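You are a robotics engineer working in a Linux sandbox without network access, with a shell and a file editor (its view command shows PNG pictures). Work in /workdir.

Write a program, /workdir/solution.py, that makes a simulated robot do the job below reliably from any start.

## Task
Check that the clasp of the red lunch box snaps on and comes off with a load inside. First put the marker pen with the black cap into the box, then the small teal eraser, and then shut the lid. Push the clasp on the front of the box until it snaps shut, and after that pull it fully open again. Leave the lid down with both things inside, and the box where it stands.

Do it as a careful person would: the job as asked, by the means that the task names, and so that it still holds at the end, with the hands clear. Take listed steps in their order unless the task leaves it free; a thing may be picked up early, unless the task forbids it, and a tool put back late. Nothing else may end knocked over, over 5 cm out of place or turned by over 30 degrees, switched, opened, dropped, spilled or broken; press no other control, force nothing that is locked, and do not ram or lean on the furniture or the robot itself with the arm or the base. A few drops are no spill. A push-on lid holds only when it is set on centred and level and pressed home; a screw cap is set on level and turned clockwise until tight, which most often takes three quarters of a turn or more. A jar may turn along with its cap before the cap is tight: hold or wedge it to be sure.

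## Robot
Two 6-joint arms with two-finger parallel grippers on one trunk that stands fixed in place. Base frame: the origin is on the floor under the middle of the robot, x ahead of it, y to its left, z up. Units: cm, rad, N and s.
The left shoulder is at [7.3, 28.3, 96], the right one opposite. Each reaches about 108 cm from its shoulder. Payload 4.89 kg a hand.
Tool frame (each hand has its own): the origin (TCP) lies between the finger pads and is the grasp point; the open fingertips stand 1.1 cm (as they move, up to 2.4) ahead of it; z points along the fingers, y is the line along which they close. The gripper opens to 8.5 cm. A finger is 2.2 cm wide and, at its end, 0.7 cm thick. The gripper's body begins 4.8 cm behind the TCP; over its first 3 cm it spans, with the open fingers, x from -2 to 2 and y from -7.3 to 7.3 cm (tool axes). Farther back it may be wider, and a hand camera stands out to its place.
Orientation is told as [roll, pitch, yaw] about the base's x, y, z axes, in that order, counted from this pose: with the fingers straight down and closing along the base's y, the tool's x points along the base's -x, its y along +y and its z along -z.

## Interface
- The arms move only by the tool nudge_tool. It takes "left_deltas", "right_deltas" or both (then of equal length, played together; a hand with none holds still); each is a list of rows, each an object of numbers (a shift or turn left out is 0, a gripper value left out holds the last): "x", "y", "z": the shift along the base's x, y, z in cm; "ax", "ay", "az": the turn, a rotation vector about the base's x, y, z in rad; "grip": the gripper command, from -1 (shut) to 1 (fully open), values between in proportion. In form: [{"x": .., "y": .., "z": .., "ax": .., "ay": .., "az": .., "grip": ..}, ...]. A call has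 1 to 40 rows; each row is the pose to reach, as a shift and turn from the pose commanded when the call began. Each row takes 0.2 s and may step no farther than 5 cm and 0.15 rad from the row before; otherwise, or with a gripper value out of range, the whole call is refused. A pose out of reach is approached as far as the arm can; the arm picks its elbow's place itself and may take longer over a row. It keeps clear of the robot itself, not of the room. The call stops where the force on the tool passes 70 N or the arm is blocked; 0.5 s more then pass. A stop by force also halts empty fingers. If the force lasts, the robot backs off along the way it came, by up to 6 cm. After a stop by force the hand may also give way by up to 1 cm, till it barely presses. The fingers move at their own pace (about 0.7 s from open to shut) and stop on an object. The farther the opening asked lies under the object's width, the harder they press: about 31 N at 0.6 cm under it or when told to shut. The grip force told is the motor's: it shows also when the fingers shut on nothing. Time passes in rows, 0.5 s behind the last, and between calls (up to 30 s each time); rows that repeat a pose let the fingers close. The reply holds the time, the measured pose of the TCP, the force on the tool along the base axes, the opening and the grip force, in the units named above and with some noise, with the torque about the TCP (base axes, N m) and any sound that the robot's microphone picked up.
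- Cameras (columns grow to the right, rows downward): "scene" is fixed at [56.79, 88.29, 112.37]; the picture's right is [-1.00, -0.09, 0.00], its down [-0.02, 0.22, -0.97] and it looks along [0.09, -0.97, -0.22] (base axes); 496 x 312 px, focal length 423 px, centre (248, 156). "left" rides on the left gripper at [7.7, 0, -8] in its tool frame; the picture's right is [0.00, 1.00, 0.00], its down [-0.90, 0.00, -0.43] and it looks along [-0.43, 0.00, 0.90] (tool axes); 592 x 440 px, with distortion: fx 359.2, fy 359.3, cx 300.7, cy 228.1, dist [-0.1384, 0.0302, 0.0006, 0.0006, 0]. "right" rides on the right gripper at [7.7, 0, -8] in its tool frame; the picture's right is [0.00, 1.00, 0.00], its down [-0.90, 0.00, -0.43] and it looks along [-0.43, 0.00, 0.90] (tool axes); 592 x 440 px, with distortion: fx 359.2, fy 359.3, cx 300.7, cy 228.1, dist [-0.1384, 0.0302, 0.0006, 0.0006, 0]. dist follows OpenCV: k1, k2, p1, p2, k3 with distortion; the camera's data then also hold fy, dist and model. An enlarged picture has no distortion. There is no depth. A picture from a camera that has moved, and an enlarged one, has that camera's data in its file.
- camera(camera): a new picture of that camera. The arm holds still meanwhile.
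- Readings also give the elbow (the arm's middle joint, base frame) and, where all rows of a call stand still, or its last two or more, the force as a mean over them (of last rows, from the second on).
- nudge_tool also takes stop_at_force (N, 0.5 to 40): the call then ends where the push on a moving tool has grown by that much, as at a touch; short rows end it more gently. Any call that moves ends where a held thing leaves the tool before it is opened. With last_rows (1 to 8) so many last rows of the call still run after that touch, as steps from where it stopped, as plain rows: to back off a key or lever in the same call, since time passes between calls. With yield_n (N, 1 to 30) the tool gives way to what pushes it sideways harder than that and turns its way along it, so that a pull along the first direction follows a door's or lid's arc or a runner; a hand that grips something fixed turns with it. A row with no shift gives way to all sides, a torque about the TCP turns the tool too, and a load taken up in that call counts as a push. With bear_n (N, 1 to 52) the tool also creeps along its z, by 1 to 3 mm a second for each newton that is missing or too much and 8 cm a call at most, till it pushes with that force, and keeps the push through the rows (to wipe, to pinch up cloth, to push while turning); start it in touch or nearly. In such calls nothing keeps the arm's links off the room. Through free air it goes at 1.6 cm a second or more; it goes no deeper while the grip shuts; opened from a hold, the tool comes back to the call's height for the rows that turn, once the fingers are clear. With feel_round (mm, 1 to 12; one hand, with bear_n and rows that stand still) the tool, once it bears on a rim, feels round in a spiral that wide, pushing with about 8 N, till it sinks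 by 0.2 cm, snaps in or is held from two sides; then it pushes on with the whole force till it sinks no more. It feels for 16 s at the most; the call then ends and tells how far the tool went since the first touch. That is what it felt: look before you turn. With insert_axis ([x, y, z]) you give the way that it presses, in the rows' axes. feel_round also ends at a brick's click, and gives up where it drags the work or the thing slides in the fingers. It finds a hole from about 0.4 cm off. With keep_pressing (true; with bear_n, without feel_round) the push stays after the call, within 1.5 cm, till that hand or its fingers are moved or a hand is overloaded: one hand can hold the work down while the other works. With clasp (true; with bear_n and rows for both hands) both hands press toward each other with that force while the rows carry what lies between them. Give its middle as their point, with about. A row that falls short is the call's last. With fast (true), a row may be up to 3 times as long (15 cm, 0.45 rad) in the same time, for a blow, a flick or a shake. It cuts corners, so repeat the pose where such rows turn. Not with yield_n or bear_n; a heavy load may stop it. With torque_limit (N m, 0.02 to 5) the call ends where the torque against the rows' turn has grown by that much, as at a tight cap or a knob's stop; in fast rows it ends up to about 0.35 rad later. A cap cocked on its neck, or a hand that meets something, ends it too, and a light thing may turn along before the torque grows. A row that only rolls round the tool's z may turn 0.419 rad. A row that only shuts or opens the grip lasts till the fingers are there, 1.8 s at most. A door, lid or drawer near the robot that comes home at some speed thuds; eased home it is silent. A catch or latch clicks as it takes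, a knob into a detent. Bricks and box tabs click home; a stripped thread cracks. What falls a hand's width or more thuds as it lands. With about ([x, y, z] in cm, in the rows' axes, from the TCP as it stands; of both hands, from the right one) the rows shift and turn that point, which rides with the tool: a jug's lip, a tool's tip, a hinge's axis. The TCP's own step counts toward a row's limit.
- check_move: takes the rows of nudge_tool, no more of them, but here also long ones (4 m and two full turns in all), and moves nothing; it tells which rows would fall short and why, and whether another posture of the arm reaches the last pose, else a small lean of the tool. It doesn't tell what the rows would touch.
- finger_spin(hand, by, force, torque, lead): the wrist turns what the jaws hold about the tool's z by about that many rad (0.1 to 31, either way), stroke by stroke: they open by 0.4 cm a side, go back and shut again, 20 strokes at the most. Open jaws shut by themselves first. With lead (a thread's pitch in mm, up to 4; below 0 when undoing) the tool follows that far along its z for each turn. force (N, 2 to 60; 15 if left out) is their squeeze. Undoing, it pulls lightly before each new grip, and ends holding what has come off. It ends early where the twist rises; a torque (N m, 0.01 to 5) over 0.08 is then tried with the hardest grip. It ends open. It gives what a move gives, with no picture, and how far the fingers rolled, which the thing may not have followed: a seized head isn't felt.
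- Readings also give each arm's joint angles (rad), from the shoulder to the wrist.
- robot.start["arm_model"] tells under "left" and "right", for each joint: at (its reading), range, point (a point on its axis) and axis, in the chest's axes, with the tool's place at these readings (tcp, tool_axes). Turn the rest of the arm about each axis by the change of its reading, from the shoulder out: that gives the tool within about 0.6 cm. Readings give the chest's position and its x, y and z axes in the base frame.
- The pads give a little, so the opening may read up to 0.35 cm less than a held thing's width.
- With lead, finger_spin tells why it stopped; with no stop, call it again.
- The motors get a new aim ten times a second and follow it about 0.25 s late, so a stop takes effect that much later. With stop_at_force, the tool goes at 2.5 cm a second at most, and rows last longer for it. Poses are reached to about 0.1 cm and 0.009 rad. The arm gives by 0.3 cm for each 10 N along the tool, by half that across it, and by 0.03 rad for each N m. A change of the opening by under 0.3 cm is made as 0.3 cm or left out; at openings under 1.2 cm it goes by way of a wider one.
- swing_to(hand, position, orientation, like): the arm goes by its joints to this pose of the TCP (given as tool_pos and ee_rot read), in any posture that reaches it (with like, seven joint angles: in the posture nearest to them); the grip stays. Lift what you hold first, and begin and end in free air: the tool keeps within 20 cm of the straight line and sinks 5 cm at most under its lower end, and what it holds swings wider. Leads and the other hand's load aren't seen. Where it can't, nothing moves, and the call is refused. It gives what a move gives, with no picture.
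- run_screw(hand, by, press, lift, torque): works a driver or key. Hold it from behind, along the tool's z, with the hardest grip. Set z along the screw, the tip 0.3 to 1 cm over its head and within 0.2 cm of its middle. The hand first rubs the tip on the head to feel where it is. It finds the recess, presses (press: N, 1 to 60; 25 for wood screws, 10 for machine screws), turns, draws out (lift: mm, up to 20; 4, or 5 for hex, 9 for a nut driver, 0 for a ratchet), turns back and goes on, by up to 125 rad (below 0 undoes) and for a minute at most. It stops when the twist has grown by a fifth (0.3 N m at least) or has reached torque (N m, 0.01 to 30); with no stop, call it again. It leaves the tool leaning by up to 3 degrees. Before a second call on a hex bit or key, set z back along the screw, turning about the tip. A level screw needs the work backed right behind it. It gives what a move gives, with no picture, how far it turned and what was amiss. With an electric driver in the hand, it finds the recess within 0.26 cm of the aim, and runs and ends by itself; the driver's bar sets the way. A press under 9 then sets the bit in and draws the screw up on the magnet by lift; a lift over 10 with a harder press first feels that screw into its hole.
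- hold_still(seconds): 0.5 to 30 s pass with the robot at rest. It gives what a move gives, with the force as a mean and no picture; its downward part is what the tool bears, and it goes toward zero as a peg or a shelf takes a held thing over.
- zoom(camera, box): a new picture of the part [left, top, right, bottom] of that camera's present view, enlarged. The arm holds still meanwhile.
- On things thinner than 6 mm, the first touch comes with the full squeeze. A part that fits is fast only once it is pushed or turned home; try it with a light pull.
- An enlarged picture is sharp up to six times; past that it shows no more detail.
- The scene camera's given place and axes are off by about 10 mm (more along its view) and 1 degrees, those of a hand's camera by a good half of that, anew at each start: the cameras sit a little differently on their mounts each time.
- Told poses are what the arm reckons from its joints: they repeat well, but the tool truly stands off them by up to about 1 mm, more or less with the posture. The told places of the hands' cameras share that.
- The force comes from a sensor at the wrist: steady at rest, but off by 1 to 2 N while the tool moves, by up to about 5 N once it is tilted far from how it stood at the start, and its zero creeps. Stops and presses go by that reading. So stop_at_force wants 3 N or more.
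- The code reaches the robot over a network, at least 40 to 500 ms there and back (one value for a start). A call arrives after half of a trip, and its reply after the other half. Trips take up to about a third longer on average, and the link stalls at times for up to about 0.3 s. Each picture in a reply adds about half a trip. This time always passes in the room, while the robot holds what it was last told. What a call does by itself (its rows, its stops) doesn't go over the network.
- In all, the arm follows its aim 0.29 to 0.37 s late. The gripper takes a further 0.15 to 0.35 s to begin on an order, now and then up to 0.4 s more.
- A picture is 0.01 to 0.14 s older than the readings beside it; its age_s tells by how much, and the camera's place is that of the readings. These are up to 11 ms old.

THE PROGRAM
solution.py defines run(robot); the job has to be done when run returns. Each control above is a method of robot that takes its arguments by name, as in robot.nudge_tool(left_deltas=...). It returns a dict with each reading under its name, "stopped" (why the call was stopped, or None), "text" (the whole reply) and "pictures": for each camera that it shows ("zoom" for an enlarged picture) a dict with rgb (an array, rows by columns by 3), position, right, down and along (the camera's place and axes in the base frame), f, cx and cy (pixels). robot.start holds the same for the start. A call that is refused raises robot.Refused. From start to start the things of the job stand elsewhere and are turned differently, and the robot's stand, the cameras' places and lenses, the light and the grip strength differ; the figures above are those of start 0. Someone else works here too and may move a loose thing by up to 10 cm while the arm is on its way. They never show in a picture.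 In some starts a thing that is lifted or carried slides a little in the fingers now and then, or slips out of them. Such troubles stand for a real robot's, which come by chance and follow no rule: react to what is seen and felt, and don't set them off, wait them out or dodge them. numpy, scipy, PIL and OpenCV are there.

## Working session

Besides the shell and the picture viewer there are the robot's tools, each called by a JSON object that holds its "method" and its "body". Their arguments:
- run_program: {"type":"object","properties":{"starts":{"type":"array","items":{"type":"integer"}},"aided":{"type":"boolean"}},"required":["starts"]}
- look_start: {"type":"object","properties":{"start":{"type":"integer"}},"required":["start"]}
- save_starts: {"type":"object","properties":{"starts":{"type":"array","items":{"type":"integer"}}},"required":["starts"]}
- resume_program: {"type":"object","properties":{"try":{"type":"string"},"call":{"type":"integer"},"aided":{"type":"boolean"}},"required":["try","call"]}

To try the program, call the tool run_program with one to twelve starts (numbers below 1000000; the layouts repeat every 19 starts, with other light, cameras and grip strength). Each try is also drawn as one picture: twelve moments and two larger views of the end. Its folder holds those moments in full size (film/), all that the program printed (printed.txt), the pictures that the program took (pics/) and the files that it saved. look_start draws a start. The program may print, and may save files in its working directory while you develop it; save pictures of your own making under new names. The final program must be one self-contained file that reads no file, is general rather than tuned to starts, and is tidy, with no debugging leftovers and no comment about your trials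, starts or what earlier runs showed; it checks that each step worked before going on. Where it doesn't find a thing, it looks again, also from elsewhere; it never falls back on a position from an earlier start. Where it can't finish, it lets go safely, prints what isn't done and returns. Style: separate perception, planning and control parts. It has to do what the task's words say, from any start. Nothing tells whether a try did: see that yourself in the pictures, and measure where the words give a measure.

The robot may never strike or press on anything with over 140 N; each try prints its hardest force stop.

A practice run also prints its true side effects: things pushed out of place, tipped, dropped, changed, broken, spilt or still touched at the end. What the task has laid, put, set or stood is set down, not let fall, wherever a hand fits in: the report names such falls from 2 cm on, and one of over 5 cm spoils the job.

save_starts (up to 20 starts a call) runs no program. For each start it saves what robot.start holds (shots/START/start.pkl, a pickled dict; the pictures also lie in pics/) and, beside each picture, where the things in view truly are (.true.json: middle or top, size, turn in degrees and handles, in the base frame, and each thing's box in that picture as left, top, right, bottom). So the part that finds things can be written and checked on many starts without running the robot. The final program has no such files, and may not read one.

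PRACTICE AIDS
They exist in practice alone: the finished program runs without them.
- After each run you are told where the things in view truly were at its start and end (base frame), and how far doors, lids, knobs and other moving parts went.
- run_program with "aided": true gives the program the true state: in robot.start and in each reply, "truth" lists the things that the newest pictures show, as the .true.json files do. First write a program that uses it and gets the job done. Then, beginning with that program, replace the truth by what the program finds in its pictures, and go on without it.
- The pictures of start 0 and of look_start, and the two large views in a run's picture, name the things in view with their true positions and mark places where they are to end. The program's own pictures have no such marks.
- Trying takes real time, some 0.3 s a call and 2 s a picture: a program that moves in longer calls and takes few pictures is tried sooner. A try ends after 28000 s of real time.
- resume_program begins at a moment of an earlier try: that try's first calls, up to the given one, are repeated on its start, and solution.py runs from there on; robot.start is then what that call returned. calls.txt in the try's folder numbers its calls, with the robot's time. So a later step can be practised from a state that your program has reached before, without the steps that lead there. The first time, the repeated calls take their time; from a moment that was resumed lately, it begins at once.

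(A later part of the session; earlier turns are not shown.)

```bash
cd /workdir; cat src/2_perception.py
```

```text
# ======================================================================================================
# Perception: the hand cameras' mounts, the table, the box and the two things
# ======================================================================================================

class View:
    """A picture from a hand camera.  The mount is the camera's shift and turn off its told place."""

    def __init__(self, picture, pose, opening):
        self.rgb = np.asarray(picture["rgb"])
        self.colour = cv2.GaussianBlur(self.rgb.astype(np.float32), (0, 0), 0.8)
        self.matrix = np.array([[picture["f"], 0, picture["cx"] - 0.5],
                                [0, picture.get("fy", picture["f"]), picture["cy"] - 0.5], [0, 0, 1]])
        self.distortion = np.array(picture.get("dist", np.zeros(5)), float)
        self.told_origin = np.array(picture["position"], float)
        self.told_axes = np.column_stack([picture["right"], picture["down"], picture["along"]])
        self.pose, self.opening = pose, opening
        self.set_mount(np.zeros(6))

    def set_mount(self, mount):
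        self.origin = self.told_origin + self.told_axes @ mount[:3]
        self.axes = self.told_axes @ turn(*mount[3:])

    def slopes(self, points):
        """Where points lie in the ideal picture of focal length 1."""
        seen = (points - self.origin) @ self.axes
        return np.clip(seen[..., :2] / np.maximum(seen[..., 2:], 0.1), -1.3, 1.3)

    def pixels(self, slopes):
        k1, k2, p1, p2, k3 = self.distortion
        x, y = slopes[..., 0], slopes[..., 1]
        r2 = x * x + y * y
        radial = 1 + r2 * (k1 + r2 * (k2 + r2 * k3))
        bent = np.stack([x * radial + 2 * p1 * x * y + p2 * (r2 + 2 * x * x),
                         y * radial + p1 * (r2 + 2 * y * y) + 2 * p2 * x * y], axis=-1)
        return bent * np.diag(self.matrix)[:2] + self.matrix[:2, 2]

    def rays(self, pixels):
        """The rays through pixels, in the camera's axes."""
        slopes = cv2.undistortPoints(np.array(pixels, float).reshape(-1, 1, 2), self.matrix, self.distortion)
        return np.c_[slopes[:, 0], np.ones(len(slopes))]

    def ground(self, rays, height):
        """Where rays meet the level plane at that height."""
        directions = rays @ self.axes.T
        return self.origin + directions * (height - self.origin[2]) / np.minimum(directions[:, 2:], -0.05)

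    def free(self):
        """Mask of the pixels that the hand's own fingers do not cover."""
        mask = np.ones(self.rgb.shape[:2], np.uint8)
        tip, inner = fingertip(self.opening), self.opening / 2
        for side in (-1, 1):
            finger = np.vstack([block((-1.4, 1.4), (inner - 0.3, inner + 1.2), (tip + 0.3,)),
                                block((-2, 2), (inner - 0.3, inner + 3), (tip - 4.5,)),
                                block((-2, 2), (inner - 1, 7.3), (-5,))]) * [1, side, 1]
            corners = self.pixels(self.slopes(self.pose[:3] + finger @ axes_of(self.pose).T))
            cv2.fillConvexPoly(mask, cv2.convexHull(corners.astype(np.int32)), 0)
        return cv2.erode(mask, np.ones((7, 7), np.uint8), borderValue=0)


def match_views(views):
    """Features that two views share: (first view, its rays, second view, its rays) for each pair."""
    features = []
    for view in views:
        grey = cv2.createCLAHE(3.0, (6, 6)).apply(cv2.cvtColor(view.rgb, cv2.COLOR_RGB2GRAY))
        points, descriptors = cv2.SIFT_create(3000, contrastThreshold=0.02).detectAndCompute(grey, view.free())
        if len(points) > 10:
            features.append((view, view.rays([np.subtract(point.pt, 0.25) for point in points]), descriptors))
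    pairs = []
    for (first, rays1, marks1), (second, rays2, marks2) in itertools.combinations(features, 2):
        good = [best for best, next_best in cv2.BFMatcher().knnMatch(marks1, marks2, k=2)
                if best.distance < 0.8 * next_best.distance]
        pairs.append((first, rays1[[m.queryIdx for m in good]], second, rays2[[m.trainIdx for m in good]]))
    return pairs


def mismatch(pairs, height):
    """How far the two sightings of each feature lie apart if it is taken to be at that height."""
    return np.vstack([np.zeros((0, 2))] + [(first.ground(rays1, height) - second.ground(rays2, height))[:, :2]
                                          for first, rays1, second, rays2 in pairs])


def find_table(views_by_camera):
    """The rough height of the level surface close below the cameras on which most features lie, or None."""
    pairs = [pair for views in views_by_camera for pair in match_views(views)
             if norm(pair[0].origin[:2] - pair[2].origin[:2]) > 4]
    top = min(view.origin[2] for views in views_by_camera for view in views)
    heights = np.arange(top - 70, top - 15, 0.25)
    votes = [np.exp(-(mismatch(pairs, height) ** 2).sum(axis=1) / 0.3).sum() for height in heights]
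    return float(heights[np.argmax(votes)]) if max(votes) > 15 else None


def calibrate(views, table):
    """The mount and the table height at which one camera's views of the table agree best, or None."""
    pairs = []
    for pair in match_views(views):
        near = norm(mismatch([pair], table), axis=1) < 3.5
        pairs.append((pair[0], pair[1][near], pair[2], pair[3][near]))

    def residuals(unknown):
        for view in views:
            view.set_mount(unknown[:6])
        return np.r_[mismatch(pairs, unknown[6]).ravel(), 0.02 * unknown[:3], unknown[3:6]]

    unknown = np.r_[np.zeros(6), table]
    for scale in (1.0, 0.3, 0.08):
        unknown = least_squares(residuals, unknown, loss="cauchy", f_scale=scale, x_scale="jac").x
    errors = norm(residuals(unknown)[:-6].reshape(-1, 2), axis=1)
    return (unknown[:6], float(unknown[6])) if (errors < 0.2).sum() >= 80 else None


def red_mask(view):
    red, green, blue = np.moveaxis(view.colour, -1, 0)
    excess = red - green
    mask = (excess > 0.42 * red) & (excess > 14) & (blue - green < 0.2 * excess) & (green - blue < 0.3 * excess)
    mask = cv2.morphologyEx(mask.astype(np.uint8), cv2.MORPH_CLOSE, np.ones((3, 3), np.uint8))
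    return cv2.morphologyEx(mask, cv2.MORPH_OPEN, np.ones((3, 3), np.uint8))


class Silhouette:
    """The red of one view, to be compared with the box's model."""
    SHRINK = 4

    def __init__(self, view):
        self.view, self.free = view, view.free()
        red = red_mask(view)
        inside, outside = (cv2.distanceTransform(mask, cv2.DIST_L2, 5) for mask in (red, 1 - red))
        self.edge_distance = cv2.GaussianBlur(np.where(red > 0, 0.5 - inside, outside - 0.5), (0, 0), 0.8)
        self.small_free = self.free[::self.SHRINK, ::self.SHRINK]
        self.small_red = red[::self.SHRINK, ::self.SHRINK] & self.small_free

    def red_points(self, height):
        """The largest red patch, as points on the level plane at that height."""
        count, labels, stats, _ = cv2.connectedComponentsWithStats(self.small_red)
        if count < 2:
            return np.zeros((0, 3))
        rows, columns = np.nonzero(labels == 1 + np.argmax(stats[1:, cv2.CC_STAT_AREA]))
        return self.view.ground(self.view.rays(np.c_[columns, rows] * self.SHRINK), height)

    def overlap(self, bodies):
        """The area that the model and the red share, and the area that either covers."""
        drawn = np.zeros_like(self.small_red)
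        for body in bodies:
            corners = self.view.pixels(self.view.slopes(body)) * 16 / self.SHRINK
            cv2.fillConvexPoly(drawn, cv2.convexHull(corners.astype(np.int32)), 1, shift=4)
        return np.count_nonzero(drawn & self.small_red), np.count_nonzero(drawn & self.small_free | self.small_red)

    def contour(self, bodies):
        """Points on the model's outline in this view, as weights of the bodies' corner points."""
        slopes = self.view.slopes(np.vstack(bodies))
        firsts = np.cumsum([0] + [len(body) for body in bodies])
        hulls = [first + cv2.convexHull(slopes[first:last].astype(np.float32), returnPoints=False).ravel()
                 for first, last in zip(firsts, firsts[1:])]
        polygons = [slopes[hull].astype(np.float32) for hull in hulls]
        unit, focal = np.eye(len(slopes)), self.view.matrix[0, 0]
        height, width = self.free.shape
        weights = []
        for hull, own in zip(hulls, polygons):
            for a, b in zip(hull, np.roll(hull, -1)):
                count = max(1, int(norm(slopes[a] - slopes[b]) * focal / 4))
                for share in (np.arange(count) + 0.5) / count:
                    weight = (1 - share) * unit[a] + share * unit[b]
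                    point = weight @ slopes
                    x, y = self.view.pixels(point)
                    if 0 <= x < width and 0 <= y < height and self.free[int(y), int(x)] and all(
                            cv2.pointPolygonTest(other, tuple(point), True) < -5 / focal
                            for other in polygons if other is not own):
                        weights.append(weight)
        return np.reshape(weights, (-1, len(slopes)))

    def errors(self, bodies, contour):
        """Distances in pixels of the model's outline from the edge of the red."""
        pixels = self.view.pixels(contour @ self.view.slopes(np.vstack(bodies)))
        return map_coordinates(self.edge_distance, pixels.T[::-1], order=1, mode="nearest")


def with_values(box, names, values):
    return replace(box, **{name: float(value) for name, value in zip(names, values)})


def overlap_share(silhouettes, box):
    bodies = box.bodies()
    shared, covered = np.sum([silhouette.overlap(bodies) for silhouette in silhouettes], axis=0)
    return shared / max(covered, 1)


def fit_area(silhouettes, box):
    """Shift and turn the model until it covers the red."""
    names = ("x", "y", "yaw")
    start = np.array([box.x, box.y, box.yaw])
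    result = minimize(lambda values: -overlap_share(silhouettes, with_values(box, names, values)), start,
                      method="Nelder-Mead", options=dict(initial_simplex=start + np.diag([3, 3, 0.2, 0])[:, :3],
                                                         xatol=0.1, fatol=0.002, maxfev=150))
    return with_values(box, names, result.x)


def fit_outline(silhouettes, box, names):
    """Refine the named values on the edges; also gives the share of the outline that lies on an edge."""
    errors = np.zeros(0)
    for scale in (4.0, 1.5, 1.0):
        contours = [silhouette.contour(box.bodies()) for silhouette in silhouettes]
        if sum(map(len, contours)) < 50:
            return box, 0.0
        start = np.array([getattr(box, name) for name in names])

        def residuals(values):
            bodies = with_values(box, names, values).bodies()
            return np.concatenate([silhouette.errors(bodies, contour)
                                   for silhouette, contour in zip(silhouettes, contours)] + [values - start])

        result = least_squares(residuals, start, loss="cauchy", f_scale=scale, x_scale="jac", max_nfev=15)
        box, errors = with_values(box, names, result.x), result.fun
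    return box, float(np.mean(np.abs(errors) < 2.5))


def spot_box(views, table):
    """A rough place for the box from its red alone, or None."""
    silhouettes = [Silhouette(view) for view in views]
    points = max((silhouette.red_points(table + BOX_RIM) for silhouette in silhouettes), key=len)
    if len(points) < 100:
        return None
    x, y, _ = np.median(points, axis=0)
    guesses = [Box(x - back * np.cos(yaw), y - back * np.sin(yaw), table, yaw, lid, CLASP_OPEN)
               for yaw in deg(np.arange(-90, 91, 30)) for lid, back in ((LID_OPEN, 3), (LID_OPEN, 9), (0.0, 0))]
    guesses.sort(key=lambda guess: -overlap_share(silhouettes, guess))
    box = max((fit_area(silhouettes, guess) for guess in guesses[:4]),
              key=lambda fitted: overlap_share(silhouettes, fitted))
    return box if overlap_share(silhouettes, box) > 0.55 else None


def measure_box(views, guess):
    """The box's place, lid and clasp from calibrated views, starting at a guess; None if it does not fit."""
    silhouettes = [Silhouette(view) for view in views]
    guesses = [replace(guess, lid=lid) for lid in (LID_OPEN, 0.0)]
    if max(overlap_share(silhouettes, box) for box in guesses) < 0.85:
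        guesses = [fit_area(silhouettes, box) for box in guesses]
    box = max(guesses, key=lambda box: overlap_share(silhouettes, box))
    box, share = fit_outline(silhouettes, box, ("x", "y", "yaw") if box.lid else ("x", "y", "yaw", "lid"))
    return replace(box, lid=max(box.lid, 0.0)) if share > 0.6 else None


class Chart:
    """A view laid flat on a level plane.  Its layers are tint (red over green), blue cast and brightness."""
    CELL = 0.2

    def __init__(self, view, middle, radius, height):
        self.corner = np.asarray(middle[:2]) - radius
        steps = np.arange(0, 2 * radius, self.CELL)
        x, y = np.meshgrid(self.corner[0] + steps, self.corner[1] + steps, indexing="ij")
        points = np.dstack([x, y, np.full_like(x, height)])
        pixels = view.pixels(view.slopes(points)).astype(np.float32)
        red, green, blue = np.moveaxis(cv2.remap(view.colour, pixels, None, cv2.INTER_LINEAR), -1, 0) + 8
        self.layers = (red - green) / (red + green), (blue - green) / (blue + green), np.log(red + green)
        self.seen = cv2.remap(view.free(), pixels, None, cv2.INTER_NEAREST) > 0
        self.seen &= norm(points - view.origin, axis=-1) < 1.9 * (view.origin[2] - height)

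    def read(self, layer, places, along, across, order=0):
        """A layer's values on a grid that is laid at each place (x, y, yaw): places by along by across."""
        a, b = np.meshgrid(along, across, indexing="ij")
        x, y, yaw = (column[:, None, None] for column in places.T)
        cells = [(x + a * np.cos(yaw) - b * np.sin(yaw) - self.corner[0]) / self.CELL,
                 (y + a * np.sin(yaw) + b * np.cos(yaw) - self.corner[1]) / self.CELL]
        return map_coordinates(layer, cells, order=order, mode="nearest")


def ramp(value, zero, one):
    return np.clip((value - zero) / (one - zero), 0, 1)


class MarkerLooks:
    """A white barrel that stands out from both sides, with a black cap at one end."""
    SEED_AT = -2.1
    BARREL, CAP, CORE = [-5.3, -4.2, -3.1, -0.5, 0.9], [3.1, 4.3, 5.5], [-0.3, 0.3]

    def __init__(self, chart):
        self.read = chart.read
        self.tint, self.cast, self.light = chart.layers
        self.white = self.light - 4 * np.abs(self.tint)
        self.seeds = (np.abs(self.tint) < 0.12) & (self.white > cv2.blur(self.white, (21, 21)) + 0.25)

    def evidence(self, places):
        """Tests for each place; each passes at 1."""
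        tint, cast, light, white = (self.read(layer, places, self.BARREL, self.CORE)
                                    for layer in (self.tint, self.cast, self.light, self.white))
        beside = self.read(self.white, places, self.BARREL, [-1.9, 1.9])
        cap_light = self.read(self.light, places, self.CAP, [-0.4, 0, 0.4]).min(axis=2)
        cap_tint = self.read(self.tint, places, self.CAP, [0]).mean(axis=(1, 2))
        return [2 - np.abs(tint).min(axis=2).max(axis=1) / 0.12,
                2 - np.abs(cast.mean(axis=(1, 2))) / 0.16,
                2 - np.abs(cap_tint) / 0.22,
                (light.max(axis=2).min(axis=1) - cap_light.max(axis=1)) / 0.85,
                np.sort(white.max(axis=2)[..., None] - beside, axis=1)[:, 1].min(axis=1) / 0.45]

    def parts(self, place):
        """(layer, from, to, half width) for each part: the layer is 1 on that part and 0 beside it."""
        tint, light = (np.median(self.read(layer, place[None], self.BARREL, self.CORE))
                       for layer in (self.tint, self.light))
        off = np.abs(self.tint - tint)
        return [(ramp(off, 0.16, 0.08) * ramp(self.light - light, -1.0, -0.5), -6.1, 1.9, 0.85),
                (ramp(off, 0.16, 0.08) * ramp(self.light - light, -0.5, -0.9), 2.1, 6.8, 0.85)]


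class EraserLooks:
    """A teal sleeve with a white end."""
    SEED_AT = -1.0
    SLEEVE, END, CORE = [-2.0, -1.0, 0.1], [1.6, 2.3], [-0.6, 0, 0.6]

    def __init__(self, chart):
        self.read = chart.read
        self.tint, self.cast, self.light = chart.layers
        self.seeds = (self.tint < -0.15) & (self.cast > -0.15)

    def evidence(self, places):
        tint = self.read(self.tint, places, self.SLEEVE, self.CORE).min(axis=2)
        beside = self.read(self.tint, places, self.SLEEVE, [-2.1, 2.1]).mean(axis=1).min(axis=1)
        cast, light = (self.read(layer, places, self.SLEEVE, self.CORE).mean(axis=(1, 2))
                       for layer in (self.cast, self.light))
        end_tint, end_light = (self.read(layer, places, self.END, self.CORE).mean(axis=(1, 2))
                               for layer in (self.tint, self.light))
        return [-tint.max(axis=1) / 0.15, 2 - np.abs(cast) / 0.16, 2 - np.abs(end_tint) / 0.12,
                (end_light - light) / 0.25, (beside - tint.mean(axis=1)) / 0.15]

    def parts(self, place):
        light = np.median(self.read(self.light, place[None], self.END, self.CORE))
        return [(ramp(self.tint, 0.05, -0.15), -2.9, 0.8, 1.15),
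                (ramp(np.abs(self.tint), 0.2, 0.1) * ramp(self.light - light, -0.8, -0.4), 1.0, 3.2, 1.15)]


LOOKS = {MARKER: MarkerLooks, ERASER: EraserLooks}


def find_item(view, kind, table, middle, radius):
    """The thing of that kind within about radius of middle and how sure that is (1 and more), or (None, 0)."""
    height = table + kind.height / 2
    chart = Chart(view, middle, radius + kind.length / 2, height)
    looks = LOOKS[kind](chart)
    seeds = np.argwhere((looks.seeds & chart.seen)[::2, ::2]) * 2 * chart.CELL + chart.corner
    if not len(seeds):
        return None, 0.0
    seeds = seeds[::len(seeds) // 2500 + 1]
    places = np.vstack([np.c_[seeds - looks.SEED_AT * turn(z=yaw)[:2, 0], np.full(len(seeds), yaw)]
                        for yaw in deg(np.arange(0, 360, 5))])

    def in_view(candidates, share):
        along = np.linspace(-share, share, 4) * kind.length / 2
        return chart.read(chart.seen, candidates, along, [0]).all(axis=(1, 2))

    sureness = np.min(looks.evidence(places), axis=0) * in_view(places, 0.8)
    if sureness.max() < 1:
        return None, 0.0
    parts = [(cv2.GaussianBlur(layer, (0, 0), 1.0), np.arange(low, high + 0.01, 0.25), np.linspace(-half, half, 7))
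             for layer, low, high, half in looks.parts(places[np.argmax(sureness)])]

    def best_of(candidates):
        cover = sum(chart.read(layer, candidates, along, across, order=1).sum(axis=(1, 2))
                    for layer, along, across in parts)
        return candidates[np.argmax(cover)]

    place = best_of(places[sureness >= max(1, 0.7 * sureness.max())])
    for scale in (0.3, 0.15, 0.06):
        place = best_of(place + scale * block(*[range(-2, 3)] * 3) * [1, 1, 2 / kind.length])
    if not in_view(place[None], 1.0)[0]:
        return None, 0.0
    return Item(kind, np.r_[place[:2], height], float(place[2])), float(sureness.max())
```

```bash
cd /workdir; cat src/3_planning.py
```

```text
# ======================================================================================================
# Planning: reach, clearance, routes, and the poses of each step
# ======================================================================================================

PICK_OPENING = 4.4
RELEASE_MARGIN = 1.2
TIP_CLEARANCE = 0.2
LOOK_BACK = 10.0
LID_OPENING = 6.0
CLASP_LEAN = deg(35)


class Arm:
    """The reach of one arm, from the robot's own model of it."""
    WRIST_LIMIT = deg(168)

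    def __init__(self, start, side):
        model, chest = start["arm_model"][side], np.array(start["chest axes"], float)
        points = np.array(model["point"] + [model["tcp"]]) @ chest + start["chest position"]
        axes = np.array(model["axis"]) @ chest
        self.side, self.base = side, points[0]
        self.upper = norm(np.cross(points[3] - points[1], axes[1]))
        self.fore = norm(np.cross(points[4] - points[3], axes[1]))
        self.offset = (points[5] - points[0]) @ axes[1]
        self.neck = abs((points[6] - points[5]) @ axes[5])
        self.hand = abs((points[7] - points[5]) @ axes[6])

    def posture(self, poses):
        """For each pose: the reach to spare, the arm's heading, the wrist's turn and points along the arm."""
        axes = axes_of(poses)
        wrist = poses[:, :3] - self.hand * axes[:, :, 2]
        out = wrist - self.base
        heading = np.arctan2(out[:, 1], out[:, 0]) - np.arcsin(self.offset / np.maximum(norm(out[:, :2], axis=1), 20))
        across = np.c_[-np.sin(heading), np.cos(heading), np.zeros(len(poses))]
        neck = np.cross(axes[:, :, 2], across)
        neck /= norm(neck, axis=1, keepdims=True)
        twist = np.arctan2(-(axes[:, :, 1] * neck).sum(axis=1),
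                           (axes[:, :, 1] * np.cross(neck, axes[:, :, 2])).sum(axis=1))
        joint = wrist - self.neck * neck
        end = joint - self.offset * across
        span = norm(end - self.base, axis=1, keepdims=True)
        line = (end - self.base) / span
        along = (span ** 2 + self.upper ** 2 - self.fore ** 2) / (2 * span)
        elbow = self.base + along * line + np.sqrt(np.maximum(self.upper ** 2 - along ** 2, 0)) * np.cross(line, across)
        links = np.stack([wrist, joint, end, 0.75 * end + 0.25 * elbow, 0.5 * end + 0.5 * elbow], axis=1)
        return self.upper + self.fore - span[:, 0], heading, twist, links

    def slack(self, poses):
        """The least reach to spare over the poses; negative where one cannot be taken."""
        spare, _, twist, _ = self.posture(np.atleast_2d(poses))
        return float(np.where(np.abs(twist) < self.WRIST_LIMIT, spare, -1).min())

    def unwound(self, pose):
        """The same pose with its yaw counted the way the wrist gets there."""
        _, heading, twist, _ = self.posture(pose[None])
        yaw = heading[0] + twist[0]
        return np.r_[pose[:5], yaw + wrap(pose[5] - yaw)]

    def homeward(self, pose):
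        level = (self.base - pose[:3]) * [1, 1, 0]
        return level / norm(level)

    def within_reach(self, pose):
        """The pose, drawn toward the shoulder as far as is needed."""
        for _ in range(40):
            if self.posture(pose[None])[0][0] > 2:
                break
            pose = shifted(pose, self.homeward(pose))
        return self.unwound(pose)

    def rest(self):
        return np.r_[self.base + [38, 0, 18], 0, 0, 0]


def hand_spheres(opening):
    """Spheres (x, y, z, radius) in the tool's frame that fill the fingers, and those that fill the rest."""
    inner, tip = opening / 2, fingertip(opening)
    finger = [(0.7, inner + 0.35, tip - 0.4, 0.4), (0.6, inner + 0.45, tip - 1.4, 0.5),
              (0.6, inner + 0.55, tip - 2.5, 0.6), (0.6, inner + 0.9, tip - 3.8, 0.9)]
    knuckles = [(1.0, inner + 2.6, tip - 5.1, 0.6), (0.8, 6.1, -6.4 - 0.27 * opening, 0.8), (0.5, 2.0, -8.3, 2.6)]
    middle = [(0, 0, -12, 4.0), (0, 0, -17.5, 4.3), (5.5, 0, -11, 1.5), (8.3, 0, -9.3, 2.8)]
    mirrors = block((1, -1), (1, -1), (1,), (1,))
    return (np.vstack([mirrors * sphere for sphere in finger]),
            np.vstack([mirrors * sphere for sphere in knuckles] + [middle]))


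def load_spheres(item, pose):
    """Spheres in the tool's frame that fill a thing which is gripped at that pose."""
    centres = (np.linspace(*item.ends(), 7) - pose[:3]) @ axes_of(pose)
    return np.c_[centres, np.full(len(centres), item.kind.width / 2)]


@dataclass(frozen=True)
class World:
    """What the hands have to keep clear of."""
    table: float
    box: Box = None
    items: tuple = ()

    def without(self, kind):
        return replace(self, items=tuple(item for item in self.items if item.kind != kind))

    def clearance(self, arm, poses, opening, load=None, touching=False):
        """The least gap over the poses.  With touching, the fingers and the load may meet the table."""
        poses = np.atleast_2d(poses)
        low, high = hand_spheres(opening)
        low = low if load is None else np.vstack([low, load])
        spheres = np.vstack([low, high])
        links = arm.posture(poses)[3]
        centres = np.hstack([poses[:, None, :3] + spheres[:, :3] @ axes_of(poses).transpose(0, 2, 1), links])
        gaps = centres[..., 2] - self.table
        if touching:
            gaps[:, :len(low)] = np.inf
        for thing in self.items + ((self.box,) if self.box else ()):
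            gaps = np.minimum(gaps, thing.distance(centres))
        return float((gaps - np.r_[spheres[:, 3], np.full(links.shape[1], 6.0)]).min())


def plan_route(world, arm, start, goal, opening, load=None):
    """The cheapest clear chain of straight moves; a load is kept low.  None if there is none."""
    stops = [start, goal]
    for end in (start, goal):
        for rise, draw in ((3, 0), (6, 0), (13, 0), (22, 0), (5, 10), (13, 6), (13, 16), (22, 10), (26, 20)):
            stops.append(shifted(end, rise * UP + draw * arm.homeward(end)))
        if world.box:
            stops += [np.r_[world.box.place(spot), end[3:]] for spot in block((-3, -18), (-22, 0, 22), (9,))]
    stops = stops[:2] + [stop for stop in stops[2:] if arm.slack(stop) > 0.5]
    gaps = [world.clearance(arm, stop, opening, load) for stop in stops]
    least_slack = min(0.5, arm.slack(start) - 0.1)

    def passable(a, b):
        poses = between(stops[a], stops[b], 1.0, 0.08)
        needed = min([2.0 if load is None else 1.3] + [gaps[end] - 0.1 for end in (a, b) if end < 2])
        return arm.slack(poses) > least_slack and world.clearance(arm, poses, opening, load) > needed

    def cost(a, b):
        height = (stops[a][2] + stops[b][2]) / 2 - world.table
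        length = norm(stops[b][:3] - stops[a][:3]) + 8 * norm(stops[b][3:] - stops[a][3:])
        return 3 + length * (1 if load is None else 1 + height / 10)

    queue, reached = [(0.0, [0])], set()
    while queue:
        spent, chain = heapq.heappop(queue)
        if chain[-1] in reached or len(chain) > 1 and not passable(*chain[-2:]):
            continue
        if chain[-1] == 1:
            return [stops[index] for index in chain[1:]]
        reached.add(chain[-1])
        for index in set(range(len(stops))) - reached:
            heapq.heappush(queue, (spent + cost(chain[-1], index), chain + [index]))
    return None


def view_pose(arm, aim, distance, yaw=0.0, pitch=0.0):
    """A pose from which the hand's camera sees aim well clear of the fingers."""
    axes = turn(y=pitch, z=yaw) @ FINGERS_DOWN
    return arm.within_reach(pose_of(aim - axes @ (CAMERA_PLACE + distance * np.array([-0.28, 0, 0.96])), axes))


def grip_pose(arm, centre, yaw, pitch, roll, floor, kind):
    """The pose whose pads meet at centre, with the fingertips just above floor."""
    axes = turn(z=yaw) @ turn(x=roll) @ turn(y=pitch) @ FINGERS_DOWN
    pose = pose_of(centre - (fingertip(kind.waist) - 0.6) * axes[:, 2], axes)
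    return arm.unwound(shifted(pose, (floor + TIP_CLEARANCE - lowest_finger_corner(pose, kind.waist)) * UP))


@dataclass(frozen=True, eq=False)
class Transfer:
    """One hand's way to take a thing and to lay it down as target."""
    arm: Arm
    grasp: np.ndarray
    place: np.ndarray
    target: Item
    pitch: float
    cost: float


def shortfall(value, wanted):
    return max(0.0, wanted - value)


def stretch_cost(slack):
    return shortfall(slack, 3) + 0.08 * shortfall(slack, 12)


def grasp_options(world, arm, item, pitch):
    """(cost, pose) of the ways to grip the thing with the hand pitched along it."""
    for flip, roll in itertools.product((0, np.pi), (0, -0.15, 0.15)):
        pose = grip_pose(arm, item.centre, item.yaw + flip, pitch, roll, world.table, item.kind)
        poses = np.vstack([between(backed(pose, LOOK_BACK), pose, 1.0, 1), backed(pose, LOOK_BACK),
                           shifted(pose, 4 * UP)])
        slack = arm.slack(poses)
        gap = world.clearance(arm, poses, PICK_OPENING, touching=True) if slack > 1 else -1
        if gap > 0.2:
            yield 25 * abs(roll) + stretch_cost(slack) + 4 * shortfall(gap, 1.5), pose


def place_options(world, arm, target, pitch, floor):
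    """(cost, pose) of the ways to lay the thing down as target with the hand pitched along it."""
    for flip, roll in itertools.product((0, np.pi), (0, -0.15, 0.15)):
        pose = grip_pose(arm, target.centre, target.yaw + flip, pitch, roll, floor, target.kind)
        poses = np.vstack([between(shifted(pose, 7 * UP), pose, 1.0, 1), shifted(pose, 7 * UP)])
        slack = arm.slack(poses)
        if slack > 1:
            size = target.kind.waist + RELEASE_MARGIN, load_spheres(target, pose)
            gap = replace(world, items=()).clearance(arm, poses, *size, touching=True)
            room = world.clearance(arm, poses, *size, touching=True)
            if gap > 0.2:
                yield 12 * abs(roll) + stretch_cost(slack) + 6 * shortfall(gap, 0.6) + 8 * shortfall(room, 0.5), pose


def best_transfer(world, arms, item, targets, floor):
    """The cheapest way to move the thing to one of the targets, which are (cost, item); or None."""
    world, best = world.without(item.kind), None
    for arm, pitch in itertools.product(arms, deg([0, 12, -12, 23, -21, 34])):
        base_cost = 5 * abs(pitch)
        if best and base_cost >= best.cost:
            continue
        grasp = min(grasp_options(world, arm, item, pitch), key=lambda option: option[0], default=None)
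        for target_cost, target in targets if grasp else ():
            spent = base_cost + grasp[0] + target_cost
            if best and spent >= best.cost:
                continue
            for cost, place in place_options(world, arm, target, pitch, floor):
                cost += spent + 0.3 * abs(place[5] - grasp[1][5])
                if best is None or cost < best.cost:
                    best = Transfer(arm, grasp[1], place, target, pitch, cost)
    return best


def plan_into_box(world, arms, item):
    """The thing is laid along the box's width, on its own side if there is room."""
    kind, box = item.kind, world.box
    spare = BOX_HALF[1] - 2.6 - kind.length / 2
    targets = [(abs(u - kind.berth) + 0.3 * abs(v),
                Item(kind, box.place([u, v, BOX_FLOOR + kind.height / 2]), box.yaw + np.pi / 2))
               for u in (kind.berth, kind.berth - 0.5, -kind.berth) for v in np.linspace(-spare, spare, 5)]
    return best_transfer(world, arms, item, sorted(targets, key=lambda target: target[0]), box.table + BOX_FLOOR)


def plan_transfer(world, arms, item):
    """Into the box if one hand can do it; else to a spot beside the box from which the other hand can."""
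    direct = plan_into_box(world, arms, item)
    if direct:
        return direct
    box, kind = world.box, item.kind
    side = np.sign(item.centre[1] - box.y)
    spots = [Item(kind, np.array([box.x + ahead, box.y + side * aside, world.table + kind.height / 2]), yaw)
             for ahead, aside, yaw in block((0, 4), (19, 24, 29), deg([0, 45, 90, 135]))]
    onward = [(plan_into_box(world, arms, spot), spot) for spot in spots]
    return best_transfer(world, arms, item, [(plan.cost, spot) for plan, spot in onward if plan], world.table)


def lid_pose(arm, box, angle, least_lean, overlap=None):
    """The open fingers cage the lid's free edge, which lies at the near finger when the lid has that angle.

    While the far finger pushes the lid over, it has to reach past the lid's rounded corner.
    """
    lean = np.clip(np.pi / 2 - angle, least_lean, deg(50))
    if overlap is None:
        slant = np.clip(lean + angle - np.pi / 2, 0, deg(25))
        overlap = np.interp(angle, deg([10, 30, 48]), [1.2, 1.7, 3.4]) + LID_OPENING * np.sin(slant)
    axes = box.axes @ turn(y=-lean) @ turn(z=-np.sign(arm.base[1]) * np.pi / 2) @ FINGERS_DOWN
    edge = box.place(swing(LID_HINGE - [LID_LENGTH, 0, 0], LID_HINGE, angle))
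    across = box.axes @ turn(y=-lean)[:, 0]
    return arm.unwound(pose_of(edge + across * LID_OPENING / 2 + axes[:, 2] * (overlap - fingertip(LID_OPENING)), axes))


def plan_lid(arms, box):
    """(arm, pose above the lid's edge, poses that lead the lid almost shut), or None."""
    angles = np.linspace(max(box.lid - deg(6), deg(9)), deg(9), 16)
    for least_lean, arm in itertools.product(deg([0, 10, 20, 30]), sorted(arms, key=lambda a: abs(a.base[1] - box.y))):
        poses = [lid_pose(arm, box, angle, least_lean) for angle in angles]
        above = lid_pose(arm, box, angles[0], least_lean, overlap=-2.2)
        if arm.slack(np.array([above] + poses)) > 1.5:
            return arm, above, poses
    return None


def hold_pose(arm, box):
    """The shut fingers stand on the middle of the shut lid, the camera turned outward."""
    axes = box.axes @ turn(z=-np.sign(arm.base[1]) * np.pi / 2) @ FINGERS_DOWN
    return arm.unwound(pose_of(box.place([0, 0, BOX_TOP + fingertip(0)]), axes))


def corner_pose(box, point, opening):
    """The hand leans back before the box, with the fingertips' upper corner at that point of the box."""
    axes = box.axes @ turn(y=-CLASP_LEAN) @ FINGERS_DOWN
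    return pose_of(box.place(point) + axes @ [FINGER_HALF_WIDTH, 0, -fingertip(opening)], axes)


def push_pose(box, angle):
    """The back of the shut fingers lies against the clasp's tab when the clasp is open by that angle."""
    contact = swing(np.array([-8.05, 0, TAB_HEIGHT]), CLASP_HINGE, -angle)
    return backed(corner_pose(box, contact, 0), -0.7)


def tab_pose(box, angle):
    """The fingertips' upper corners pinch the sides of the tab when the clasp is open by that angle."""
    middle = swing(np.array([CLASP_FACE - 0.35, 0, TAB_HEIGHT]), CLASP_HINGE, -angle)
    return corner_pose(box, middle + [0.23, 0, 0], TAB_WIDTH)


def stop_pose(box):
    """The shut fingertips' lower corner rests on the free end of the fully open clasp."""
    end = swing(np.array([-7.4, 0, 5.6]), CLASP_HINGE, -CLASP_OPEN)
    return corner_pose(box, end + 2 * FINGER_HALF_WIDTH * np.array([np.cos(CLASP_LEAN), 0, np.sin(CLASP_LEAN)]), 0)


def plan_clasp_roles(arms, box):
    """(arm that holds the box, arm that works the clasp), or None."""
    for holder, worker in itertools.permutations(sorted(arms, key=lambda arm: -arm.base[1])):
        hold = hold_pose(holder, box)
        if (holder.slack(np.array([hold, shifted(hold, 4 * UP)])) > 1
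                and worker.slack(np.array([push_pose(box, angle) for angle in (-0.4, 0, CLASP_OPEN)])) > 1):
            return holder, worker
    return None
```

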